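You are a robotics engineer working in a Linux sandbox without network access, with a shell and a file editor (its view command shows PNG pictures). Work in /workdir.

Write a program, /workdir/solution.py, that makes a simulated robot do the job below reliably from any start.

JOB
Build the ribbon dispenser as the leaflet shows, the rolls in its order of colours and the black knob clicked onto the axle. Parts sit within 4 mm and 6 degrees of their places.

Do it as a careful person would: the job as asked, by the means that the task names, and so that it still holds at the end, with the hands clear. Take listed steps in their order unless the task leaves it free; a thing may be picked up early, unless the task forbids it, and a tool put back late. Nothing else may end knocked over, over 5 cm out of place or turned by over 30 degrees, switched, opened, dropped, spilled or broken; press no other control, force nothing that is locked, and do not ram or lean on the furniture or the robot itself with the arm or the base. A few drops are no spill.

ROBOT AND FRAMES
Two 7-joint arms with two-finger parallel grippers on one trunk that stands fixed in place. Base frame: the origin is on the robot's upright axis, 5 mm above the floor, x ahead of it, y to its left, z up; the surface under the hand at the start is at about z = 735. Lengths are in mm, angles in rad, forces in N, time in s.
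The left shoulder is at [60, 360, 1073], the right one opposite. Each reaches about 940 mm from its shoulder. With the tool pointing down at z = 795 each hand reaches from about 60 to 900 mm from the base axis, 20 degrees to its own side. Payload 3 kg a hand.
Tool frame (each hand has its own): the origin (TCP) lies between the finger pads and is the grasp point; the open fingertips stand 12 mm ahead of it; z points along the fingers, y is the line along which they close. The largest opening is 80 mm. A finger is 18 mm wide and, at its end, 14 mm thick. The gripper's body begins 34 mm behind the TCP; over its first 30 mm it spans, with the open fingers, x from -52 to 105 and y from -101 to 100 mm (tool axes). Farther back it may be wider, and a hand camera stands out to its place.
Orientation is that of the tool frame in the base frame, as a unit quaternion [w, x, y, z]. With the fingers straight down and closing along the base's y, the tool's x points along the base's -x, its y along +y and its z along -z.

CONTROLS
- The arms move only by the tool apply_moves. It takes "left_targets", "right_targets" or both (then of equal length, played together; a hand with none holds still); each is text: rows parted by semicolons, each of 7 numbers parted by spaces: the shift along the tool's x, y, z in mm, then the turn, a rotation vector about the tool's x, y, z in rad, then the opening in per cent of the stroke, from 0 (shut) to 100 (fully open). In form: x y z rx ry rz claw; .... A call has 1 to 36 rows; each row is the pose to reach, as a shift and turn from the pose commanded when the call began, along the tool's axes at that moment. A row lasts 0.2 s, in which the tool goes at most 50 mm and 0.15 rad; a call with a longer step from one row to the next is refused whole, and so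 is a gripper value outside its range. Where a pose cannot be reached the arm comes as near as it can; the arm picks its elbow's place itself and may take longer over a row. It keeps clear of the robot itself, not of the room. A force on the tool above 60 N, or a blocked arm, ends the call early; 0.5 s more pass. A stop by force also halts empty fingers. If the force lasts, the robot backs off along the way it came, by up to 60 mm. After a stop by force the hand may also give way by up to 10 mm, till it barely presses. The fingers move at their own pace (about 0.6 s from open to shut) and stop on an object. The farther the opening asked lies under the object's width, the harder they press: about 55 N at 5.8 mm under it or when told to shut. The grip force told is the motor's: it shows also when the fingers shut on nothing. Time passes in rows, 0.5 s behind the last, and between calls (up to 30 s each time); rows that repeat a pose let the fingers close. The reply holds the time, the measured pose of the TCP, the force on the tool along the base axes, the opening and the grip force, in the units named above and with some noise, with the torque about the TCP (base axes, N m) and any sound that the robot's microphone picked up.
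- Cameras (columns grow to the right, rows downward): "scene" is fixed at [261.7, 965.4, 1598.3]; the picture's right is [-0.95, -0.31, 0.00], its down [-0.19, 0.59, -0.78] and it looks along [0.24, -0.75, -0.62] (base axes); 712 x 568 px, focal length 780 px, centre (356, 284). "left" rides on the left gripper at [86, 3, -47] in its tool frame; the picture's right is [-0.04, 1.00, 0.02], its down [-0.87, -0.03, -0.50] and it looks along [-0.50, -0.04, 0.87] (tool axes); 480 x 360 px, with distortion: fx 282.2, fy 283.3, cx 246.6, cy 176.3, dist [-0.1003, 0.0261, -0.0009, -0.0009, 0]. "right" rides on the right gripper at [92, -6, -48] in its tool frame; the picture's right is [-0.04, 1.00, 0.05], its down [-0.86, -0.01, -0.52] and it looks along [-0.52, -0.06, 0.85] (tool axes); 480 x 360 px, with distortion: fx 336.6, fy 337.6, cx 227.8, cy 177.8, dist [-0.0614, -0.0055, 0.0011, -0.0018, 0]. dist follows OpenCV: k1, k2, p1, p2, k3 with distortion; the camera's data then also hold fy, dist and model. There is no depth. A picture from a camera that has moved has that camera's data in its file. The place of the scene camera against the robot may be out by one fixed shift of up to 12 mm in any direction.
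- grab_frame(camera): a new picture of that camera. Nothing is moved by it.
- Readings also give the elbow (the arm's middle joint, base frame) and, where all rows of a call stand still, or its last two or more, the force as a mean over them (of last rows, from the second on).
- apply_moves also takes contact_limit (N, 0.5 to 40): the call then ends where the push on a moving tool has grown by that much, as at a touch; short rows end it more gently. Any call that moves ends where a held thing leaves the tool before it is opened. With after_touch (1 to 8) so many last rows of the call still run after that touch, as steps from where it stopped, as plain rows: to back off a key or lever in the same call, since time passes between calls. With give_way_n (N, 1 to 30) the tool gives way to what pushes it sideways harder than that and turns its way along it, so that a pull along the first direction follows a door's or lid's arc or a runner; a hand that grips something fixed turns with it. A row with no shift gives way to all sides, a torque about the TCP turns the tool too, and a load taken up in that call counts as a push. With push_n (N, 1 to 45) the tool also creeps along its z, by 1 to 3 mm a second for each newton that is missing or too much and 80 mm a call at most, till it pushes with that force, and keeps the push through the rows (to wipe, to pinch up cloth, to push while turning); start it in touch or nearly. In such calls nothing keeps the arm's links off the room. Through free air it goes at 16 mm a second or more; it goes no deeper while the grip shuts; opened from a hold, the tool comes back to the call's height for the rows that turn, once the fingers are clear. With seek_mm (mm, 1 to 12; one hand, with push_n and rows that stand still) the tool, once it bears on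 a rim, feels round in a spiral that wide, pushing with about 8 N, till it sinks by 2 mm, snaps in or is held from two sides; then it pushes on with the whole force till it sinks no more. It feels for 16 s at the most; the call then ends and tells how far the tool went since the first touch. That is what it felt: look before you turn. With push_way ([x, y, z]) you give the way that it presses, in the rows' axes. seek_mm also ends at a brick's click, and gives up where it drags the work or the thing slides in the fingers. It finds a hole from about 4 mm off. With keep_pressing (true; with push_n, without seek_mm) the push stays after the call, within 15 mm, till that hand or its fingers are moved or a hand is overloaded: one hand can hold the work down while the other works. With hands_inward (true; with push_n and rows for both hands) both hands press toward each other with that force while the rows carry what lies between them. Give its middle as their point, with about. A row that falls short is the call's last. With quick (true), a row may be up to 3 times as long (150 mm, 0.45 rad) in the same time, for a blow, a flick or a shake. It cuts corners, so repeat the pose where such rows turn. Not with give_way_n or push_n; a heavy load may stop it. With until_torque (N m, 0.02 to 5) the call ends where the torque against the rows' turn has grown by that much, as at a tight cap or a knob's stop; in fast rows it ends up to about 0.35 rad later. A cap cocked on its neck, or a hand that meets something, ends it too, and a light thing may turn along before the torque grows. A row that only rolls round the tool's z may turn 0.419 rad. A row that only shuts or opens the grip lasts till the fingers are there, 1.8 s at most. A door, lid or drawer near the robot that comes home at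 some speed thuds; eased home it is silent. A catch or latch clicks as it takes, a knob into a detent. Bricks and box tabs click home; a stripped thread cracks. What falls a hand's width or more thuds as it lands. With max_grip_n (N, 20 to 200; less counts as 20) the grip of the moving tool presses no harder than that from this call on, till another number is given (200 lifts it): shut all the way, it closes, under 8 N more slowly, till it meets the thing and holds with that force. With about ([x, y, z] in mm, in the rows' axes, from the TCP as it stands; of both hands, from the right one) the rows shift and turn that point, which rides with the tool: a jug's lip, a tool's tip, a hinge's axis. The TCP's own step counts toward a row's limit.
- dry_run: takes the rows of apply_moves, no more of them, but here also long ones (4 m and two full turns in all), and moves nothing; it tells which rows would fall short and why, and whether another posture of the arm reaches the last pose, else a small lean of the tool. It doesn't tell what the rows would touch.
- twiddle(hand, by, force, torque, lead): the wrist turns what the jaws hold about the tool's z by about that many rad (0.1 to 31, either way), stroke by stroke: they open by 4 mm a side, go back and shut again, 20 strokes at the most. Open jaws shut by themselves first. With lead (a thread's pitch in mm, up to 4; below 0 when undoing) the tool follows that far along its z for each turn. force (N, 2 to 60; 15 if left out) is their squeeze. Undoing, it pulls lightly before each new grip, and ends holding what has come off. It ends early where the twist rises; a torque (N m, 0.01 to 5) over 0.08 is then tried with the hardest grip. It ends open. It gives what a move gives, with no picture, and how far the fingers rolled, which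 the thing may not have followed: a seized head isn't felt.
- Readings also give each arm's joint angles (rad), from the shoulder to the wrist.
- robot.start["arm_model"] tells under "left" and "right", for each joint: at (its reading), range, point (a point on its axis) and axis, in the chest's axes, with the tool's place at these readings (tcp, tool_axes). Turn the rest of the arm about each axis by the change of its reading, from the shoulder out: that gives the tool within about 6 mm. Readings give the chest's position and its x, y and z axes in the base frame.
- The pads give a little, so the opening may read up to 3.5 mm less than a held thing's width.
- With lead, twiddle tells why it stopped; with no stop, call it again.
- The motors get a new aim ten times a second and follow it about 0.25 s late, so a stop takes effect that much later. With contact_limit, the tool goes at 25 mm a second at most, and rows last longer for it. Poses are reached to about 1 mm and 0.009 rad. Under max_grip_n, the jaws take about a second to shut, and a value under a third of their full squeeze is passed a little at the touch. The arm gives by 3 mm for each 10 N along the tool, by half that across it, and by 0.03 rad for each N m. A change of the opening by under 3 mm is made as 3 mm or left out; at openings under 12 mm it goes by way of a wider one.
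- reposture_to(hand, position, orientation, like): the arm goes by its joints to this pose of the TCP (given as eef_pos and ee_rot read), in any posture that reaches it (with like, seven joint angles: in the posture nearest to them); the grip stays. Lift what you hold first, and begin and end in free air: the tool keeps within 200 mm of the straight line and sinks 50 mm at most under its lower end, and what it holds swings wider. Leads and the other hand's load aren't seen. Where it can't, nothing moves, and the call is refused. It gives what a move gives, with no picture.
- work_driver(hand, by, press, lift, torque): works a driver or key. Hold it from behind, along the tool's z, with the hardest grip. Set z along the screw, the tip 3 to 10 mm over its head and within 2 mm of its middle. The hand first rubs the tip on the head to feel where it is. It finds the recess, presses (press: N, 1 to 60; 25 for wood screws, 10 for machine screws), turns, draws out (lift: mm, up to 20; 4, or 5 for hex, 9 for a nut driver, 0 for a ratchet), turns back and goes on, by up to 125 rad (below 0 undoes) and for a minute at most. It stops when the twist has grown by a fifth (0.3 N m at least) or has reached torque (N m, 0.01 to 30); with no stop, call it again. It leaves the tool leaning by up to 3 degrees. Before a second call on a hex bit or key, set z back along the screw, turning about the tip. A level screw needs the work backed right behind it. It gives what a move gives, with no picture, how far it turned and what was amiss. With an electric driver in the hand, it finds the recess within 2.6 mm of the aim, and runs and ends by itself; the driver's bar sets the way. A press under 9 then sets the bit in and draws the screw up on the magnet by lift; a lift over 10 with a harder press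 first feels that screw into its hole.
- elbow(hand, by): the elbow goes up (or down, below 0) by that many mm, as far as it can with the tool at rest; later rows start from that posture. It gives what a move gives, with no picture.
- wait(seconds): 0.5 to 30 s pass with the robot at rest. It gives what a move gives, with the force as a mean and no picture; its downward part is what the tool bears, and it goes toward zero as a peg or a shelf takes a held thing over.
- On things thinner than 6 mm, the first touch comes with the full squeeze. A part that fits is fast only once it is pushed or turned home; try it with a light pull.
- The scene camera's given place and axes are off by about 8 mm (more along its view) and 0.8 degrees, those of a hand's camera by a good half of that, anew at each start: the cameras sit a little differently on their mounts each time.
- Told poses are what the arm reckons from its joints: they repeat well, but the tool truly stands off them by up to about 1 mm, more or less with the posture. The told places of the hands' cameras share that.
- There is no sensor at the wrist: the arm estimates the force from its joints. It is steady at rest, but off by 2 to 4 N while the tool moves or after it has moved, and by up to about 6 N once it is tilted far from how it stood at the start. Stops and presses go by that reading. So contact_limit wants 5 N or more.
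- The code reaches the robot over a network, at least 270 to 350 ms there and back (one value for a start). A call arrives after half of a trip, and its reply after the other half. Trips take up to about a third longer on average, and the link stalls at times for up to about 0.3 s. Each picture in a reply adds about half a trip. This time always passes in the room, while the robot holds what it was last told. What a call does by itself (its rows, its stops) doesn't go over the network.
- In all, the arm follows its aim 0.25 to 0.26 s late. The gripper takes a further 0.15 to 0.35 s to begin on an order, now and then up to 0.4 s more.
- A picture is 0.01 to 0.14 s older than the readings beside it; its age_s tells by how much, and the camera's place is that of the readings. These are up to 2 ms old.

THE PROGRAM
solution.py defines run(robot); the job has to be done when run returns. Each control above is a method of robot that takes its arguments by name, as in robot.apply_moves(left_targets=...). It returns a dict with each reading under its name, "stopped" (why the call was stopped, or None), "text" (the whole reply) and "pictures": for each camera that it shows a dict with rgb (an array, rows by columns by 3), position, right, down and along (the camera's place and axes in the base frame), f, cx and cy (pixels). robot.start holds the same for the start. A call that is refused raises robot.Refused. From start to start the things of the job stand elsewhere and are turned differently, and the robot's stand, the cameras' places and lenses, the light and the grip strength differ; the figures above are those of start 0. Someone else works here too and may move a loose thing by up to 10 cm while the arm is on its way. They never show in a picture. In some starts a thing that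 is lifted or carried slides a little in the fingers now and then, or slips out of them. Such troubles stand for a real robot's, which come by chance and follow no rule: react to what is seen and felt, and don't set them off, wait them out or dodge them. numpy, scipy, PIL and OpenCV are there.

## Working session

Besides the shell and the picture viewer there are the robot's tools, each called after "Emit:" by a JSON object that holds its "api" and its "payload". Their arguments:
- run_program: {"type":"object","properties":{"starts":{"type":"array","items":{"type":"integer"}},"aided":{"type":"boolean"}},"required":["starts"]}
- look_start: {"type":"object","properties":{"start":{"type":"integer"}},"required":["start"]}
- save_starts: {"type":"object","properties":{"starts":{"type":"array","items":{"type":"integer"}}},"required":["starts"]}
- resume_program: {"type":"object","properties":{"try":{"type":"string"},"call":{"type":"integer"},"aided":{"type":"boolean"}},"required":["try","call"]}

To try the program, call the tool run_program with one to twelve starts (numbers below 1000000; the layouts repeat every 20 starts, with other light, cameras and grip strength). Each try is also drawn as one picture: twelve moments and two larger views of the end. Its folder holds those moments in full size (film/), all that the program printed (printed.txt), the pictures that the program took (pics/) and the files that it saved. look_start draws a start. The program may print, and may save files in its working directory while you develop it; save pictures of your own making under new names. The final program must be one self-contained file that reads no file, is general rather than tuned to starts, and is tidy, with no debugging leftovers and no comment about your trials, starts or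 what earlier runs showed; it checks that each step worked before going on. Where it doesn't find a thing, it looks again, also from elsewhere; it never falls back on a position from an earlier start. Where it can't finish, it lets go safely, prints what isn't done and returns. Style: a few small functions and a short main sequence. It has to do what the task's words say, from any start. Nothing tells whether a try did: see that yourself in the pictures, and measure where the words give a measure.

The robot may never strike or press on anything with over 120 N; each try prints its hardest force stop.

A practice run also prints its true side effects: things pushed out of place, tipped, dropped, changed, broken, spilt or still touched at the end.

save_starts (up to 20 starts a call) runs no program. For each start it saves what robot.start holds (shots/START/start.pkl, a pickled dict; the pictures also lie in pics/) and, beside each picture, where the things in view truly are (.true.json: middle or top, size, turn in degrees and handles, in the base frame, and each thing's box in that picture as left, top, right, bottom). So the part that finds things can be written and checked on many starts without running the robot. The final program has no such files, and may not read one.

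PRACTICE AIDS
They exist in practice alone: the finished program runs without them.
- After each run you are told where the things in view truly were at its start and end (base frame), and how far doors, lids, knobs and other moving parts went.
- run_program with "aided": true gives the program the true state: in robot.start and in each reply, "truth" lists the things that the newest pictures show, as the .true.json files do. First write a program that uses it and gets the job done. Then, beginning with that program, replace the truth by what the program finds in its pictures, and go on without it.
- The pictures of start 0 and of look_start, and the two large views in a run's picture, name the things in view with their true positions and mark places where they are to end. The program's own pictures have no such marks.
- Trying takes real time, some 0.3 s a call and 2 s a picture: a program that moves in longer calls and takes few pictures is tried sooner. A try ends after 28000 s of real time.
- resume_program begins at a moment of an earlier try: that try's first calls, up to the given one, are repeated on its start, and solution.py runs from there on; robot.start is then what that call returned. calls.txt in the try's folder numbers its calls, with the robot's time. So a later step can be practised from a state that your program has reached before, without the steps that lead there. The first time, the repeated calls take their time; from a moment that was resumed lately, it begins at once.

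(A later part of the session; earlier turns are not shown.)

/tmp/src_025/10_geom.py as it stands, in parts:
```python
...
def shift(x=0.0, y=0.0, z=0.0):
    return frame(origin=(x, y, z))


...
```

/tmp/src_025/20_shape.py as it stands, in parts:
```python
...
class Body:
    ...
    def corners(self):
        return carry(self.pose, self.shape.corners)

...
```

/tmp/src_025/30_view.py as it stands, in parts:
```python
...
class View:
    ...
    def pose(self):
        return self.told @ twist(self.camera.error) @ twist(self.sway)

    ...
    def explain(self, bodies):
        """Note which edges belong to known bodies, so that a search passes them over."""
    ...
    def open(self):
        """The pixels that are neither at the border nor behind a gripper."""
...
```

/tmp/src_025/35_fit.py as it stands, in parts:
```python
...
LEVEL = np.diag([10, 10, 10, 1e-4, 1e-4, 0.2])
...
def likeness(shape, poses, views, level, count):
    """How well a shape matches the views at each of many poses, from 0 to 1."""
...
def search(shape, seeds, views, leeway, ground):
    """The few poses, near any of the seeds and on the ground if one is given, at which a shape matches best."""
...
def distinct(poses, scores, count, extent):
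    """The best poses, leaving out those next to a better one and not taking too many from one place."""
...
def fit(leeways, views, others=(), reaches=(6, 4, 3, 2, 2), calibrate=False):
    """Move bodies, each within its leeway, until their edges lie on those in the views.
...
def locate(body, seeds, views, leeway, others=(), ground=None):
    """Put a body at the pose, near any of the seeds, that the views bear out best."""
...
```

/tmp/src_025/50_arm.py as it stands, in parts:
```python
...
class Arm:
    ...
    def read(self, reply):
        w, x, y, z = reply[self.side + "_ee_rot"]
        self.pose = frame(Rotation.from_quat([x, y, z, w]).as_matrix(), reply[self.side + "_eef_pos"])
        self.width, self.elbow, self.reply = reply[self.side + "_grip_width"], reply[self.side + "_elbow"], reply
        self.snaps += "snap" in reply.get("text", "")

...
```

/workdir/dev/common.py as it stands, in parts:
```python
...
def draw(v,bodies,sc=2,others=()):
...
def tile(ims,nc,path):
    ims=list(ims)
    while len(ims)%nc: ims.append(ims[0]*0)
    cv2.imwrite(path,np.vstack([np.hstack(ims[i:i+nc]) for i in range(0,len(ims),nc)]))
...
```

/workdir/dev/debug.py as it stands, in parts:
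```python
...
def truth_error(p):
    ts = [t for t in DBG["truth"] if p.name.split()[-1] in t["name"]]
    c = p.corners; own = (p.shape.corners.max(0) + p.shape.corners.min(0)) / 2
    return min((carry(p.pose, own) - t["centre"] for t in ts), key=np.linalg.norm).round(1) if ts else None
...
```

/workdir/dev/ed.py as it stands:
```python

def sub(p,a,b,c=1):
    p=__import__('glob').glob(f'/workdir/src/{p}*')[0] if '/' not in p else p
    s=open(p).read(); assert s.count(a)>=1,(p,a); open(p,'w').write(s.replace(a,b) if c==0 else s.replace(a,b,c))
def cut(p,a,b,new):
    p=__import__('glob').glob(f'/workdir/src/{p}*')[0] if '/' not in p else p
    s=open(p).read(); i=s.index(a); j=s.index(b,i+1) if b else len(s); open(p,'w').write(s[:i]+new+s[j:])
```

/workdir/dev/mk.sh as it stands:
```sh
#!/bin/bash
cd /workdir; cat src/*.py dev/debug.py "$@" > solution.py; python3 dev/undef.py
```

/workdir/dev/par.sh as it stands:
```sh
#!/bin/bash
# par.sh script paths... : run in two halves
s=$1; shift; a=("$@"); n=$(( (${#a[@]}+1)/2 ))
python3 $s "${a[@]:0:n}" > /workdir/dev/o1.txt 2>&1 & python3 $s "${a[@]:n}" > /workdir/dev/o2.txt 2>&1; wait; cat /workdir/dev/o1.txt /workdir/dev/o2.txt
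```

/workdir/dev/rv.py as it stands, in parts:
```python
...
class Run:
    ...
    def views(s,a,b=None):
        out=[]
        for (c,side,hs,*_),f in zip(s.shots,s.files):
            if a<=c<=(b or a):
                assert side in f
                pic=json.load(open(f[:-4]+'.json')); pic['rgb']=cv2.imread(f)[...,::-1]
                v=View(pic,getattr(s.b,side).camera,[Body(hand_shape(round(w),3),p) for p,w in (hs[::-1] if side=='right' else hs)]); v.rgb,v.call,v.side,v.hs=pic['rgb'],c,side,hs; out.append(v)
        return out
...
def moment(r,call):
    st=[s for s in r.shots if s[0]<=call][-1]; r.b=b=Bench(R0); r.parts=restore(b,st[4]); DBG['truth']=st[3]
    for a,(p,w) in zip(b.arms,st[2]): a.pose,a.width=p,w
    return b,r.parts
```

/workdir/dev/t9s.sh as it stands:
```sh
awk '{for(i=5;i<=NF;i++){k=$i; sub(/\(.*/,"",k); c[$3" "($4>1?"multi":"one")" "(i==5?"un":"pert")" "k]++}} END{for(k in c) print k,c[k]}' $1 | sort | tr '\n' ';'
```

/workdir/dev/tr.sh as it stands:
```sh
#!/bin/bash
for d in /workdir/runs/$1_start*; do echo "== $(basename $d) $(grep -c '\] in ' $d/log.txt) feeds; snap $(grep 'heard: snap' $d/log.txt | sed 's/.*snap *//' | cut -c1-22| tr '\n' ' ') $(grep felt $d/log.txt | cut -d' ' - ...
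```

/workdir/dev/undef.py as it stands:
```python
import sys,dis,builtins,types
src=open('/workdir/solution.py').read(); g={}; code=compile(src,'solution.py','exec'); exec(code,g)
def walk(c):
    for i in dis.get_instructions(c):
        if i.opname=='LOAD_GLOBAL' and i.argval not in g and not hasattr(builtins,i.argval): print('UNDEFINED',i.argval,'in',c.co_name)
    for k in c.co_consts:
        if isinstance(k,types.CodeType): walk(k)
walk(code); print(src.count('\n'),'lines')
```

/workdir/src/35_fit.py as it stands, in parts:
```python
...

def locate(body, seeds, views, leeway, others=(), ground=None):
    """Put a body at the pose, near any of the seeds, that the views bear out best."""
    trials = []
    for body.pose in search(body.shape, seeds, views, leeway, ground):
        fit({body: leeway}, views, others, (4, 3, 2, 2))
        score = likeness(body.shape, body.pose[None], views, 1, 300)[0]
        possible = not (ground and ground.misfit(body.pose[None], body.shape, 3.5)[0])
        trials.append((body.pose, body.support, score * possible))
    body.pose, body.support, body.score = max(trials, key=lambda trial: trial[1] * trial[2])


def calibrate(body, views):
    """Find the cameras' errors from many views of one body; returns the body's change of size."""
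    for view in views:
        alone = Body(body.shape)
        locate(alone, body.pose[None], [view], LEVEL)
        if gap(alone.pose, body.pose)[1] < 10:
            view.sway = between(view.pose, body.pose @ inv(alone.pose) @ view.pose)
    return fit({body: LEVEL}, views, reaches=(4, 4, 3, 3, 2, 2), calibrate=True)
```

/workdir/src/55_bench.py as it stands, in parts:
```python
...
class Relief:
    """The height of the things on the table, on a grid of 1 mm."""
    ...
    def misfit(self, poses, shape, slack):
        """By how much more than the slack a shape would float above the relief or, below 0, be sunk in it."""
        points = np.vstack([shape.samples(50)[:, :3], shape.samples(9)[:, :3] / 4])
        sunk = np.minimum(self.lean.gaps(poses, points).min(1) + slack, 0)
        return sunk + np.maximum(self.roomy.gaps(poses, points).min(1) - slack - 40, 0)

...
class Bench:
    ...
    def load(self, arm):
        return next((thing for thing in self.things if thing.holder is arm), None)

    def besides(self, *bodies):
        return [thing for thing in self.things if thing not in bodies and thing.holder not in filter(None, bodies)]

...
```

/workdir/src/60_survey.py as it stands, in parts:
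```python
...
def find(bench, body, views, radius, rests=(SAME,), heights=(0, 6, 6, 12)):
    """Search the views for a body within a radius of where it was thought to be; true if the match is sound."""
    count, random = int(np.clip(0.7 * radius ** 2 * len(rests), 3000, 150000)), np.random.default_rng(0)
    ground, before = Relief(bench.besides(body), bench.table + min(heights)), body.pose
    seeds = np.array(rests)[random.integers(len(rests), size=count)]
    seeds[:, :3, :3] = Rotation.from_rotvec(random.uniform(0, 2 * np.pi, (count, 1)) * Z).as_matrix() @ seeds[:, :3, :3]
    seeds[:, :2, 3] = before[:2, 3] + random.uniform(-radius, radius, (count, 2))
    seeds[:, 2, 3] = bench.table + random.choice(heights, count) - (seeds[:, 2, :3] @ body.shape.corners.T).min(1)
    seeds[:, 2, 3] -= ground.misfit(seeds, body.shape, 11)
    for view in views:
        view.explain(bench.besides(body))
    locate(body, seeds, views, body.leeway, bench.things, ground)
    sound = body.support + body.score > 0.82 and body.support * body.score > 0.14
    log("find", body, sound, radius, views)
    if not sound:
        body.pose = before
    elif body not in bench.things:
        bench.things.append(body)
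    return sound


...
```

```bash
cd /workdir; cat > dev/t10.py <<'E'
exec(open('/workdir/dev/rv.py').read())
import re
def log(*a): pass
if os.environ.get('PATCH'): exec(open(os.environ['PATCH']).read())
for name in sys.argv[1:]:
    r=Run(name); n=0; rng=np.random.default_rng(1)
    for l in open(r.dir+'/log.txt'):
        m=re.match(r'\[(\d+) \d+s\] find base .* True 25',l)
        if not m or int(m[1])<200: continue
        n+=1
        if n>3: break
        c=int(m[1]); b,parts=moment(r,c); p=b.base
        cs=[s[0] for s in r.shots if s[0]<=c][-3:]; vs=r.views(cs[0],c); true=shift(*-truth_error(p))@p.pose; out=[]
        for k in range(3):
            p.pose=true@shift(*rng.uniform(-18,18,2)*(k>0))
            ok=find(b,p,vs,25,p.rests); e=np.linalg.norm(truth_error(p))
            out.append(('ok' if e<2.5 and ok else 'lost' if not ok else f'WRONG{e:.0f}')+f'/{p.support:.2f}/{p.score:.2f}')
        print(name,c,*out,flush=True)
E
time dev/par.sh dev/t10.py 025_start{13,15,17,18} 021_start{11,12,19,5} > /tmp/t10.txt; cat /tmp/t10.txt
```

```text
025_start13 548 WRONG5/0.72/0.27 WRONG5/0.73/0.27 WRONG5/0.72/0.27
025_start15 522 ok/0.91/0.34 ok/0.91/0.34 ok/0.91/0.34
025_start15 559 ok/0.85/0.30 ok/0.85/0.30 ok/0.84/0.30
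025_start15 688 ok/0.84/0.29 ok/0.84/0.30 ok/0.84/0.29
025_start17 379 WRONG19/0.64/0.29 WRONG24/0.60/0.27 WRONG19/0.64/0.29
025_start17 479 ok/0.93/0.45 ok/0.93/0.46 ok/0.93/0.45
025_start18 371 ok/0.91/0.40 ok/0.91/0.40 ok/0.91/0.40
025_start18 399 ok/0.92/0.41 ok/0.92/0.41 ok/0.92/0.41
025_start18 464 ok/0.91/0.41 ok/0.91/0.41 ok/0.91/0.41
021_start11 534 ok/0.88/0.36 ok/0.88/0.36 ok/0.90/0.36
021_start11 570 ok/0.80/0.29 ok/0.81/0.29 ok/0.81/0.29
021_start11 781 ok/0.80/0.30 ok/0.80/0.30 ok/0.80/0.30
021_start12 466 ok/0.81/0.28 ok/0.81/0.28 ok/0.81/0.28
021_start19 469 ok/0.84/0.26 ok/0.83/0.27 ok/0.83/0.27
021_start19 496 ok/0.86/0.26 ok/0.86/0.26 ok/0.86/0.27
021_start19 547 ok/0.84/0.26 ok/0.85/0.26 ok/0.84/0.26
021_start5 486 ok/0.84/0.32 ok/0.84/0.32 ok/0.85/0.32
021_start5 538 ok/0.82/0.27 ok/0.83/0.27 ok/0.83/0.27
real	1m6.627s
user	2m10.737s
sys	0m0.670s
```

```bash
cd /workdir; cat > /tmp/b.py <<'E'
exec(open('/workdir/dev/rv.py').read())
ims=[]
for name,c in (('025_start17',379),('025_start13',548)):
    r=Run(name); b,parts=moment(r,c); p=b.base
    cs=[s[0] for s in r.shots if s[0]<=c][-3:]; vs=r.views(cs[0],c); true=shift(*-truth_error(p))@p.pose
    for v in vs: v.explain(b.besides(p))
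    for x in (0,-5,5,19):
        p.pose=true@shift(x); fit({p:LEVEL},vs,b.things,(4,3,2,2)); print(x,truth_error(p),round(p.support,2),likeness(p.shape,p.pose[None],vs,1,300))
        if x==0: ims+=[draw(v,[p],1,b.things) for v in vs]
tile(ims,3,'/tmp/o.png')
E
python3 /tmp/b.py
```

```text
0 [-0.2  0.1  0. ] 0.93 [0.46]
-5 [ 1.8  3.8 -0.7] 0.75 [0.34]
5 [-2.  -2.9 -0.2] 0.74 [0.39]
19 [ -9.4 -16.   -0.2] 0.64 [0.29]
0 [ 0.4  0.1 -0.1] 0.88 [0.29]
-5 [-0.4  5.3 -0.3] 0.73 [0.24]
5 [ 1.3 -4.6 -0.3] 0.72 [0.26]
19 [  3.7 -18.9  -0.5] 0.64 [0.21]
```

View /tmp/o.png

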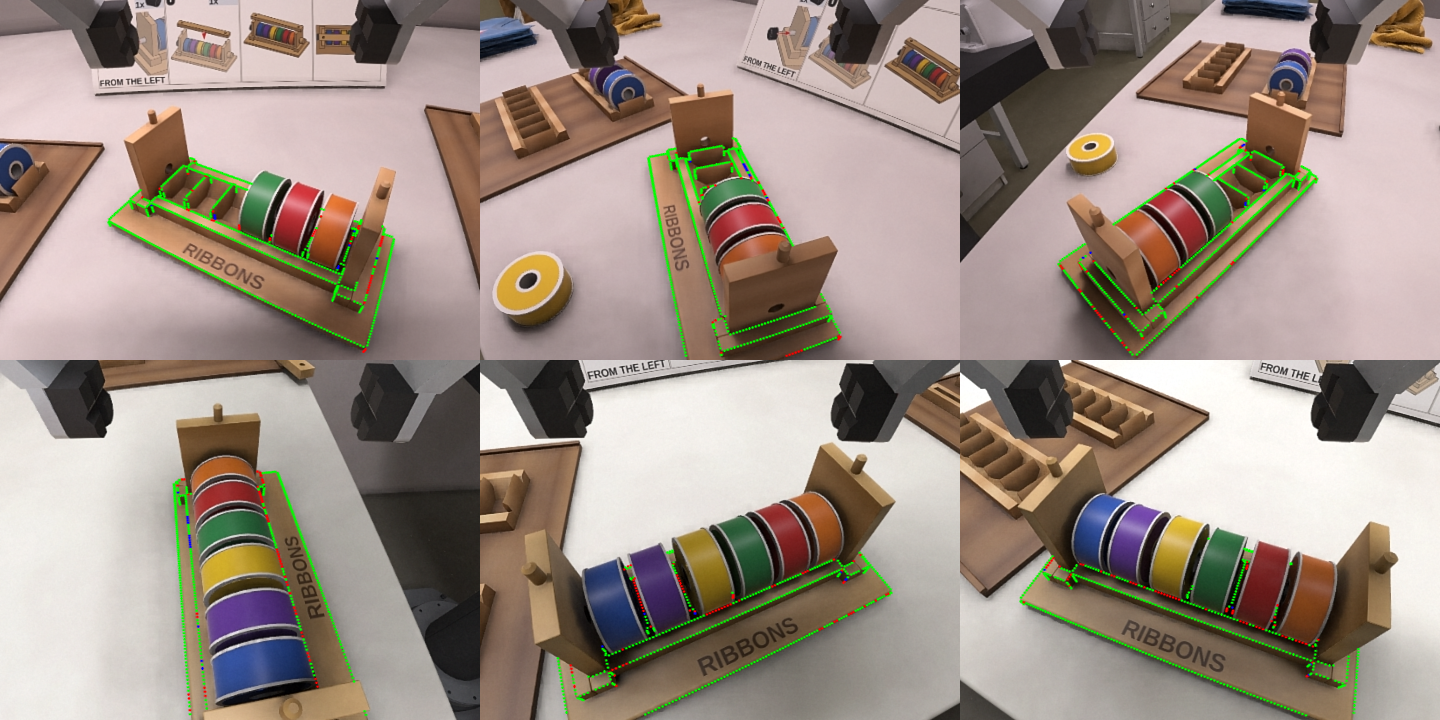

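```bash
cd /workdir; cat > /tmp/e.py <<'E'
exec(open('/workdir/dev/ed.py').read())
cut('35','def locate','def calibrate','''def locate(body, seeds, views, leeway, others=(), ground=None):
    """Put a body at the pose, near any of the seeds, that the views bear out best; a long one is also tried shifted."""
    def trial(pose):
        body.pose = pose
        fit({body: leeway}, views, others, (4, 3, 2, 2))
        possible = not (ground and ground.misfit(body.pose[None], body.shape, 3.5)[0])
        return body.pose, body.support, likeness(body.shape, body.pose[None], views, 1, 300)[0] * possible

    def best(*trials):
        return max(trials, key=lambda tried: tried[1] * tried[2])

    found = best(*map(trial, search(body.shape, seeds, views, leeway, ground)))
    if np.ptp(body.shape.corners[:, 0]) > 100:
        shifted = found[0] @ np.array([shift(x) for x in range(-45, 46) if abs(x) > 2])
        found = best(found, *map(trial, distinct(shifted, likeness(body.shape, shifted, views, 1, 400), 2, 0)))
    body.pose, body.support, body.score = found


''')
E
python3 /tmp/e.py; dev/par.sh dev/t10.py 025_start{13,15,17,18} 021_start{11,12,19,5} > /tmp/t10.txt; grep -c "ok.*ok.*ok" /tmp/t10.txt; grep -v "ok.*ok.*ok" /tmp/t10.txt;  dev/par.sh dev/t9.py 019_start{1,2,5,8,9,19} 018_start{0,3,6,7} > /tmp/t9b.txt; bash dev/t9s.sh /tmp/t9b.txt; dev/mk.sh
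```

```text
16
025_start13 548 WRONG5/0.72/0.27 WRONG5/0.73/0.27 WRONG5/0.72/0.27
025_start17 379 WRONG19/0.64/0.29 WRONG24/0.60/0.27 WRONG19/0.64/0.29
axle multi pert WRONG 2;axle multi pert ok 19;axle multi un ok 7;cheek multi pert MISS 5;cheek multi pert WRONG 4;cheek multi pert ok 54;cheek multi un ok 21;rail multi pert flag 1;rail multi pert ok 20;rail multi un ok 7;roll one pert MISS 9;roll one pert WRONG 20;roll one pert flag 1;roll one pert ok 60;roll one un WRONG 1;roll one un ok 29;2011 lines
```

```bash
cd /workdir; cat > /tmp/b.py <<'E'
exec(open('/workdir/dev/rv.py').read())
for name,c in (('025_start17',379),('025_start13',548)):
    r=Run(name); b,parts=moment(r,c); p=b.base; true=shift(*-truth_error(p))@p.pose
    for t in b.besides(p):
        m=Relief([t],b.table).misfit(true[None],p.shape,3.5)
        if m[0]: print(name,t.name,t.pose[:3,3],m)
E
python3 /tmp/b.py; python3 - <<'E'
import json,glob
for f in glob.glob('/workdir/shots/13/pics/*.true.json'):
    d=json.load(open(f)); print([(t['centre'],t['yaw']) for t in (d if isinstance(d,list) else d['things']) if 'board' in t['name']])
E
grep "find board" runs/025_start13/log.txt
```

```text
025_start17 yellow roll [619.6  -20.03 877.11] [-157.3]
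025_start13 board [662.53 316.37 744.59] [-1.79]
[([692.0, -276.0, 753.0], -77.0)]
[([692.0, -276.0, 753.0], -77.0)]
[([692.0, -276.0, 753.0], -77.0)]
[85 164s] find board s0.74 True 300 0.54 [663.5 315.7 744.6] [-0.08 -1.   -0.  ]
[85 164s] find board s0.72 True 300 0.58 [ 691.  -275.   745.1] [ 0.23 -0.97 -0.  ]
```

```bash
cd /workdir; cat > /tmp/e.py <<'E'
exec(open('/workdir/dev/ed.py').read())
sub('60','''    ground, before = Relief(bench.besides(body), bench.table + min(heights)), body.pose
''','''    ground, before = Relief([] if isinstance(body, Base) else bench.besides(body), bench.table + min(heights)), body.pose
''')
E
python3 /tmp/e.py; dev/par.sh dev/t10.py 025_start{13,17}; dev/mk.sh
```

```text
025_start13 548 ok/0.88/0.29 ok/0.88/0.29 ok/0.88/0.29
025_start17 379 ok/0.93/0.46 ok/0.94/0.46 ok/0.94/0.46
025_start17 479 ok/0.94/0.45 ok/0.93/0.46 ok/0.94/0.45
2011 lines
```

Emit:
{"api": "run_program", "payload": {"starts": [18,4,7,14,32,22], "aided": true}}

```text
start 18: the program ran to its end; ended at 1558 s after 765 calls; force stops 0; side effects: none; picture: runs/026_start18/film.png
truly, at the start (base frame, mm): ribbon dispenser base middle [688.0, -116.0, 746.0], turned -15.0 degrees; ribbon roll middle [682.0, 254.0, 763.0], turned 155.0 degrees; ribbon roll middle [681.0, 151.0, 764.0], turned 146.0 degrees; ribbon roll middle [795.0, 227.0, 763.0], turned 179.0 degrees; ribbon roll middle [794.0, 124.0, 763.0], turned 140.0 degrees; ribbon roll middle [681.0, 202.0, 763.0], turned 146.0 degrees; ribbon roll middle [795.0, 175.0, 763.0], turned 174.0 degrees; wooden cheek middle [825.0, -397.0, 778.0], turned 85.0 degrees; wooden cheek middle [818.0, -476.0, 778.0], turned 85.0 degrees; steel axle middle [716.0, -441.0, 750.0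], turned 175.0 degrees; wooden rail middle [604.0, -415.0, 747.0], turned 96.0 degrees; black end knob middle [811.0, -368.0, 745.0], turned 25.0 degrees; parts board middle [735.0, 189.0, 744.0], turned -91.0 degrees; parts board middle [737.0, -440.0, 741.0], turned -95.0 degrees
truly, at the end (base frame, mm): ribbon dispenser base middle [635.0, -76.0, 746.0], turned -85.0 degrees; ribbon roll middle [637.0, -12.0, 767.0], turned -175.0 degrees; ribbon roll middle [640.0, -38.0, 767.0], turned 5.0 degrees; ribbon roll middle [642.0, -63.0, 767.0], turned -175.0 degrees; ribbon roll middle [644.0, -89.0, 767.0], turned 5.0 degrees; ribbon roll middle [647.0, -114.0, 767.0], turned 5.0 degrees; ribbon roll middle [649.0, -140.0, 767.0], turned -175.0 degrees; wooden cheek middle [651.0, -159.0, 782.0], turned 95.0 degrees; wooden cheek middle [636.0, 9.0, 782.0], turned 95.0 degrees; steel axle middle [642.0, -77.0, 766.0], turned -175.0 degrees; wooden rail middle [643.0, -75.0, 818.0], turned 95.0 degrees; black end knob middle [633.0, 24.0, 766.0], turned 5.0 degrees
The ribbon dispenser is built.

start 4: the program ran to its end; ended at 1409 s after 682 calls; force stops 0; side effects: none; picture: runs/026_start4/film.png
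truly, at the start (base frame, mm): ribbon dispenser base middle [724.0, -75.0, 763.0], turned -33.0 degrees; ribbon roll middle [802.0, 123.0, 780.0], turned 90.0 degrees; ribbon roll middle [691.0, 239.0, 780.0], turned 163.0 degrees; ribbon roll middle [798.0, 219.0, 780.0], turned -178.0 degrees; ribbon roll middle [693.0, 191.0, 780.0], turned 167.0 degrees; ribbon roll middle [800.0, 171.0, 780.0], turned 141.0 degrees; ribbon roll middle [695.0, 143.0, 780.0], turned 117.0 degrees; wooden cheek middle [870.0, -396.0, 793.0], turned 83.0 degrees; wooden cheek middle [861.0, -470.0, 793.0], turned 83.0 degrees; steel axle middle [783.0, -425.0, 762.0], turned 81.0 degrees; wooden rail middle [646.0, -315.0, 755.0], turned -92.0 degrees; black end knob middle [796.0, -509.0, 763.0], turned -79.0 degrees; parts board middle [744.0, 181.0, 761.0], turned -88.0 degrees; parts board middle [786.0, -432.0, 758.0], turned -97.0 degrees
truly, at the end (base frame, mm): ribbon dispenser base middle [667.0, -57.0, 763.0], turned -90.0 degrees; ribbon roll middle [674.0, 3.0, 783.0], turned 0.0 degrees; ribbon roll middle [674.0, -21.0, 783.0], turned 0.0 degrees; ribbon roll middle [674.0, -46.0, 783.0], turned 0.0 degrees; ribbon roll middle [675.0, -70.0, 783.0], turned 0.0 degrees; ribbon roll middle [675.0, -94.0, 783.0], turned -180.0 degrees; ribbon roll middle [675.0, -118.0, 783.0], turned 0.0 degrees; wooden cheek middle [675.0, -137.0, 797.0], turned 90.0 degrees; wooden cheek middle [674.0, 22.0, 797.0], turned 90.0 degrees; steel axle middle [675.0, -59.0, 782.0], turned -179.0 degrees; wooden rail middle [674.0, -57.0, 831.0], turned -90.0 degrees; black end knob middle [674.0, 35.0, 783.0], turned -180.0 degrees
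The ribbon dispenser is built.

start 7: the program ran to its end; ended at 1392 s after 651 calls; force stops 0; side effects: none; picture: runs/026_start7/film.png
truly, at the start (base frame, mm): ribbon dispenser base middle [701.0, -54.0, 756.0], turned -137.0 degrees; ribbon roll middle [701.0, 293.0, 772.0], turned -150.0 degrees; ribbon roll middle [767.0, 181.0, 772.0], turned 156.0 degrees; ribbon roll middle [680.0, 249.0, 772.0], turned -166.0 degrees; ribbon roll middle [722.0, 337.0, 773.0], turned 73.0 degrees; ribbon roll middle [788.0, 225.0, 772.0], turned 160.0 degrees; ribbon roll middle [809.0, 269.0, 772.0], turned -164.0 degrees; wooden cheek middle [809.0, -302.0, 786.0], turned 86.0 degrees; wooden cheek middle [804.0, -376.0, 786.0], turned 86.0 degrees; steel axle middle [683.0, -359.0, 754.0], turned 167.0 degrees; wooden rail middle [601.0, -334.0, 757.0], turned -61.0 degrees; black end knob middle [771.0, -429.0, 755.0], turned 15.0 degrees; parts board middle [743.0, 260.0, 754.0], turned -115.0 degrees; parts board middle [726.0, -343.0, 751.0], turned -94.0 degrees
truly, at the end (base frame, mm): ribbon dispenser base middle [634.0, 12.0, 756.0], turned -85.0 degrees; ribbon roll middle [636.0, 72.0, 776.0], turned -175.0 degrees; ribbon roll middle [639.0, 48.0, 776.0], turned 5.0 degrees; ribbon roll middle [641.0, 24.0, 776.0], turned -175.0 degrees; ribbon roll middle [643.0, 0.0, 776.0], turned -175.0 degrees; ribbon roll middle [645.0, -24.0, 776.0], turned -175.0 degrees; ribbon roll middle [647.0, -49.0, 776.0], turned -175.0 degrees; wooden cheek middle [634.0, 92.0, 790.0], turned 95.0 degrees; wooden cheek middle [649.0, -67.0, 790.0], turned 95.0 degrees; steel axle middle [643.0, 11.0, 775.0], turned -175.0 degrees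; wooden rail middle [642.0, 14.0, 824.0], turned 95.0 degrees; black end knob middle [634.0, 106.0, 775.0], turned 5.0 degrees
The ribbon dispenser is built.

start 14: the program ran to its end; ended at 1418 s after 670 calls; force stops 0; side effects: none; picture: runs/026_start14/film.png
truly, at the start (base frame, mm): ribbon dispenser base middle [778.0, -52.0, 757.0], turned -117.0 degrees; ribbon roll middle [697.0, 193.0, 775.0], turned -6.0 degrees; ribbon roll middle [814.0, 206.0, 775.0], turned 16.0 degrees; ribbon roll middle [820.0, 258.0, 775.0], turned -9.0 degrees; ribbon roll middle [703.0, 245.0, 775.0], turned 27.0 degrees; ribbon roll middle [808.0, 155.0, 775.0], turned -5.0 degrees; ribbon roll middle [709.0, 297.0, 775.0], turned -9.0 degrees; wooden cheek middle [862.0, -380.0, 789.0], turned 91.0 degrees; wooden cheek middle [862.0, -460.0, 789.0], turned 91.0 degrees; steel axle middle [757.0, -434.0, 761.0], turned -180.0 degrees; wooden rail middle [670.0, -447.0, 762.0], turned 88.0 degrees; black end knob middle [877.0, -546.0, 756.0], turned -16.0 degrees; parts board middle [756.0, 226.0, 755.0], turned -97.0 degrees
truly, at the end (base frame, mm): ribbon dispenser base middle [694.0, -23.0, 757.0], turned -105.0 degrees; ribbon roll middle [719.0, 38.0, 779.0], turned -15.0 degrees; ribbon roll middle [712.0, 14.0, 779.0], turned 165.0 degrees; ribbon roll middle [706.0, -11.0, 779.0], turned -15.0 degrees; ribbon roll middle [699.0, -38.0, 779.0], turned 165.0 degrees; ribbon roll middle [692.0, -62.0, 779.0], turned 165.0 degrees; ribbon roll middle [686.0, -88.0, 779.0], turned -15.0 degrees; wooden cheek middle [724.0, 57.0, 793.0], turned 75.0 degrees; wooden cheek middle [681.0, -107.0, 793.0], turned 75.0 degrees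; steel axle middle [702.0, -26.0, 778.0], turned 165.0 degrees; wooden rail middle [702.0, -24.0, 830.0], turned 75.0 degrees; black end knob middle [728.0, 72.0, 778.0], turned 165.0 degrees
The ribbon dispenser is built.

start 32: the program ran to its end; ended at 1377 s after 687 calls; force stops 0; side effects: none; picture: runs/026_start32/film.png
truly, at the start (base frame, mm): ribbon dispenser base middle [572.0, -11.0, 747.0], turned 168.0 degrees; ribbon roll middle [577.0, 374.0, 764.0], turned 59.0 degrees; ribbon roll middle [557.0, 278.0, 764.0], turned -6.0 degrees; ribbon roll middle [567.0, 326.0, 764.0], turned 166.0 degrees; ribbon roll middle [668.0, 281.0, 764.0], turned -114.0 degrees; ribbon roll middle [656.0, 205.0, 762.0], turned -13.0 degrees; ribbon roll middle [678.0, 329.0, 764.0], turned -66.0 degrees; wooden cheek middle [711.0, -288.0, 778.0], turned 87.0 degrees; wooden cheek middle [707.0, -363.0, 778.0], turned 87.0 degrees; steel axle middle [608.0, -344.0, 749.0], turned -142.0 degrees; black end knob middle [748.0, -172.0, 741.0], turned -34.0 degrees; parts board middle [628.0, -330.0, 742.0], turned -93.0 degrees; parts board middle [615.0, 304.0, 745.0], turned -101.0 degrees; leaflet middle [939.0, 67.0, 866.0], turned -100.0 degrees
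truly, at the end (base frame, mm): ribbon dispenser base middle [575.0, 33.0, 747.0], turned -80.0 degrees; ribbon roll middle [572.0, 94.0, 768.0], turned 10.0 degrees; ribbon roll middle [576.0, 70.0, 768.0], turned 10.0 degrees; ribbon roll middle [580.0, 45.0, 768.0], turned 10.0 degrees; ribbon roll middle [584.0, 22.0, 768.0], turned 10.0 degrees; ribbon roll middle [589.0, -2.0, 767.0], turned 10.0 degrees; ribbon roll middle [593.0, -27.0, 768.0], turned 10.0 degrees; wooden cheek middle [596.0, -45.0, 782.0], turned 100.0 degrees; wooden cheek middle [568.0, 114.0, 782.0], turned 100.0 degrees; steel axle middle [583.0, 33.0, 767.0], turned -170.0 degrees; wooden rail middle [583.0, 35.0, 816.0], turned 100.0 degrees; black end knob middle [566.0, 128.0, 767.0], turned 10.0 degrees; parts board middle [617.0, 303.0, 745.0], turned -101.0 degrees; parts board middle [628.0, -330.0, 742.0], turned -93.0 degrees
The ribbon dispenser is built.

start 22: the program ran to its end; ended at 1552 s after 802 calls; force stops 0; side effects: none; picture: runs/026_start22/film.png
truly, at the start (base frame, mm): ribbon dispenser base middle [712.0, 165.0, 763.0], turned 166.0 degrees; ribbon roll middle [738.0, 462.0, 781.0], turned 10.0 degrees; ribbon roll middle [750.0, 413.0, 781.0], turned -151.0 degrees; ribbon roll middle [637.0, 413.0, 781.0], turned 10.0 degrees; ribbon roll middle [648.0, 364.0, 781.0], turned 16.0 degrees; ribbon roll middle [625.0, 461.0, 781.0], turned -170.0 degrees; ribbon roll middle [761.0, 365.0, 781.0], turned -103.0 degrees; wooden cheek middle [813.0, -214.0, 795.0], turned 66.0 degrees; wooden cheek middle [782.0, -284.0, 795.0], turned 66.0 degrees; steel axle middle [699.0, -220.0, 767.0], turned 156.0 degrees; wooden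 rail middle [584.0, -151.0, 755.0], turned 63.0 degrees; black end knob middle [806.0, -173.0, 763.0], turned -153.0 degrees; parts board middle [719.0, -225.0, 759.0], turned -114.0 degrees; parts board middle [691.0, 412.0, 761.0], turned -77.0 degrees
truly, at the end (base frame, mm): ribbon dispenser base middle [593.0, 84.0, 763.0], turned -90.0 degrees; ribbon roll middle [601.0, 121.0, 784.0], turned 0.0 degrees; ribbon roll middle [601.0, 146.0, 784.0], turned -180.0 degrees; ribbon roll middle [601.0, 71.0, 784.0], turned 0.0 degrees; ribbon roll middle [601.0, 47.0, 784.0], turned 0.0 degrees; ribbon roll middle [601.0, 21.0, 784.0], turned -180.0 degrees; ribbon roll middle [601.0, 96.0, 784.0], turned -180.0 degrees; wooden cheek middle [601.0, 2.0, 798.0], turned 90.0 degrees; wooden cheek middle [601.0, 166.0, 798.0], turned -90.0 degrees; steel axle middle [600.0, 82.0, 783.0], turned -180.0 degrees; wooden rail middle [602.0, 83.0, 833.0], turned 90.0 degrees; black end knob middle [600.0, 180.0, 783.0], turned -180.0 degrees; parts board middle [690.0, 412.0, 761.0], turned -77.0 degrees
The ribbon dispenser is built.
```

```bash
cd /workdir; dev/tr.sh 026 130; grep -h ELBOW runs/026*/log.txt | awk '{print $5}' | sort -n | head -5 | tr '\n' ' '
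```

```text
== 026_start14 12 feeds; snap l[ 3.7  14.7  -1.3  -0  felt 0.80
[369 802s] TROUBLE the base is not where it was seen
== 026_start18 18 feeds; snap l[-1.6  17.8  -0.5   0  felt 1.69
[446 939s]    move: {} stopped in row 11 (left hand): the held thing left the tool; =measured l[ 2.2  -0.8   0.1   0.12  0.1   0.0
[447 939s] TROUBLE the purple roll has slipped in the fingers
== 026_start22 12 feeds; snap l[-0.7  11.4  -0.3   0  felt 0.72
[644 1268s] TROUBLE no way was found to take the rail
[672 1316s] nudge rail s0.99 e[0.1 0.6 0.5] [ 530.76 -255.17  767.91] [ 551.19 -215.08  767.91]
[692 1365s] TROUBLE no way was found to take the rail
[741 1433s] nudge rail s0.99 e[-0.3 -0.1  0.5] [ 547.39 -221.84  763.91] [ 583.71 -150.56  763.91]
== 026_start32 12 feeds; snap l[-5.3  14.1   2.2   0  felt 0.44
== 026_start4 12 feeds; snap l[-0.3  20.3   1.2   0  felt 0.11
== 026_start7 12 feeds; snap l[-1.5  12.8   2.4  -0  felt 1.26
152.96 
```

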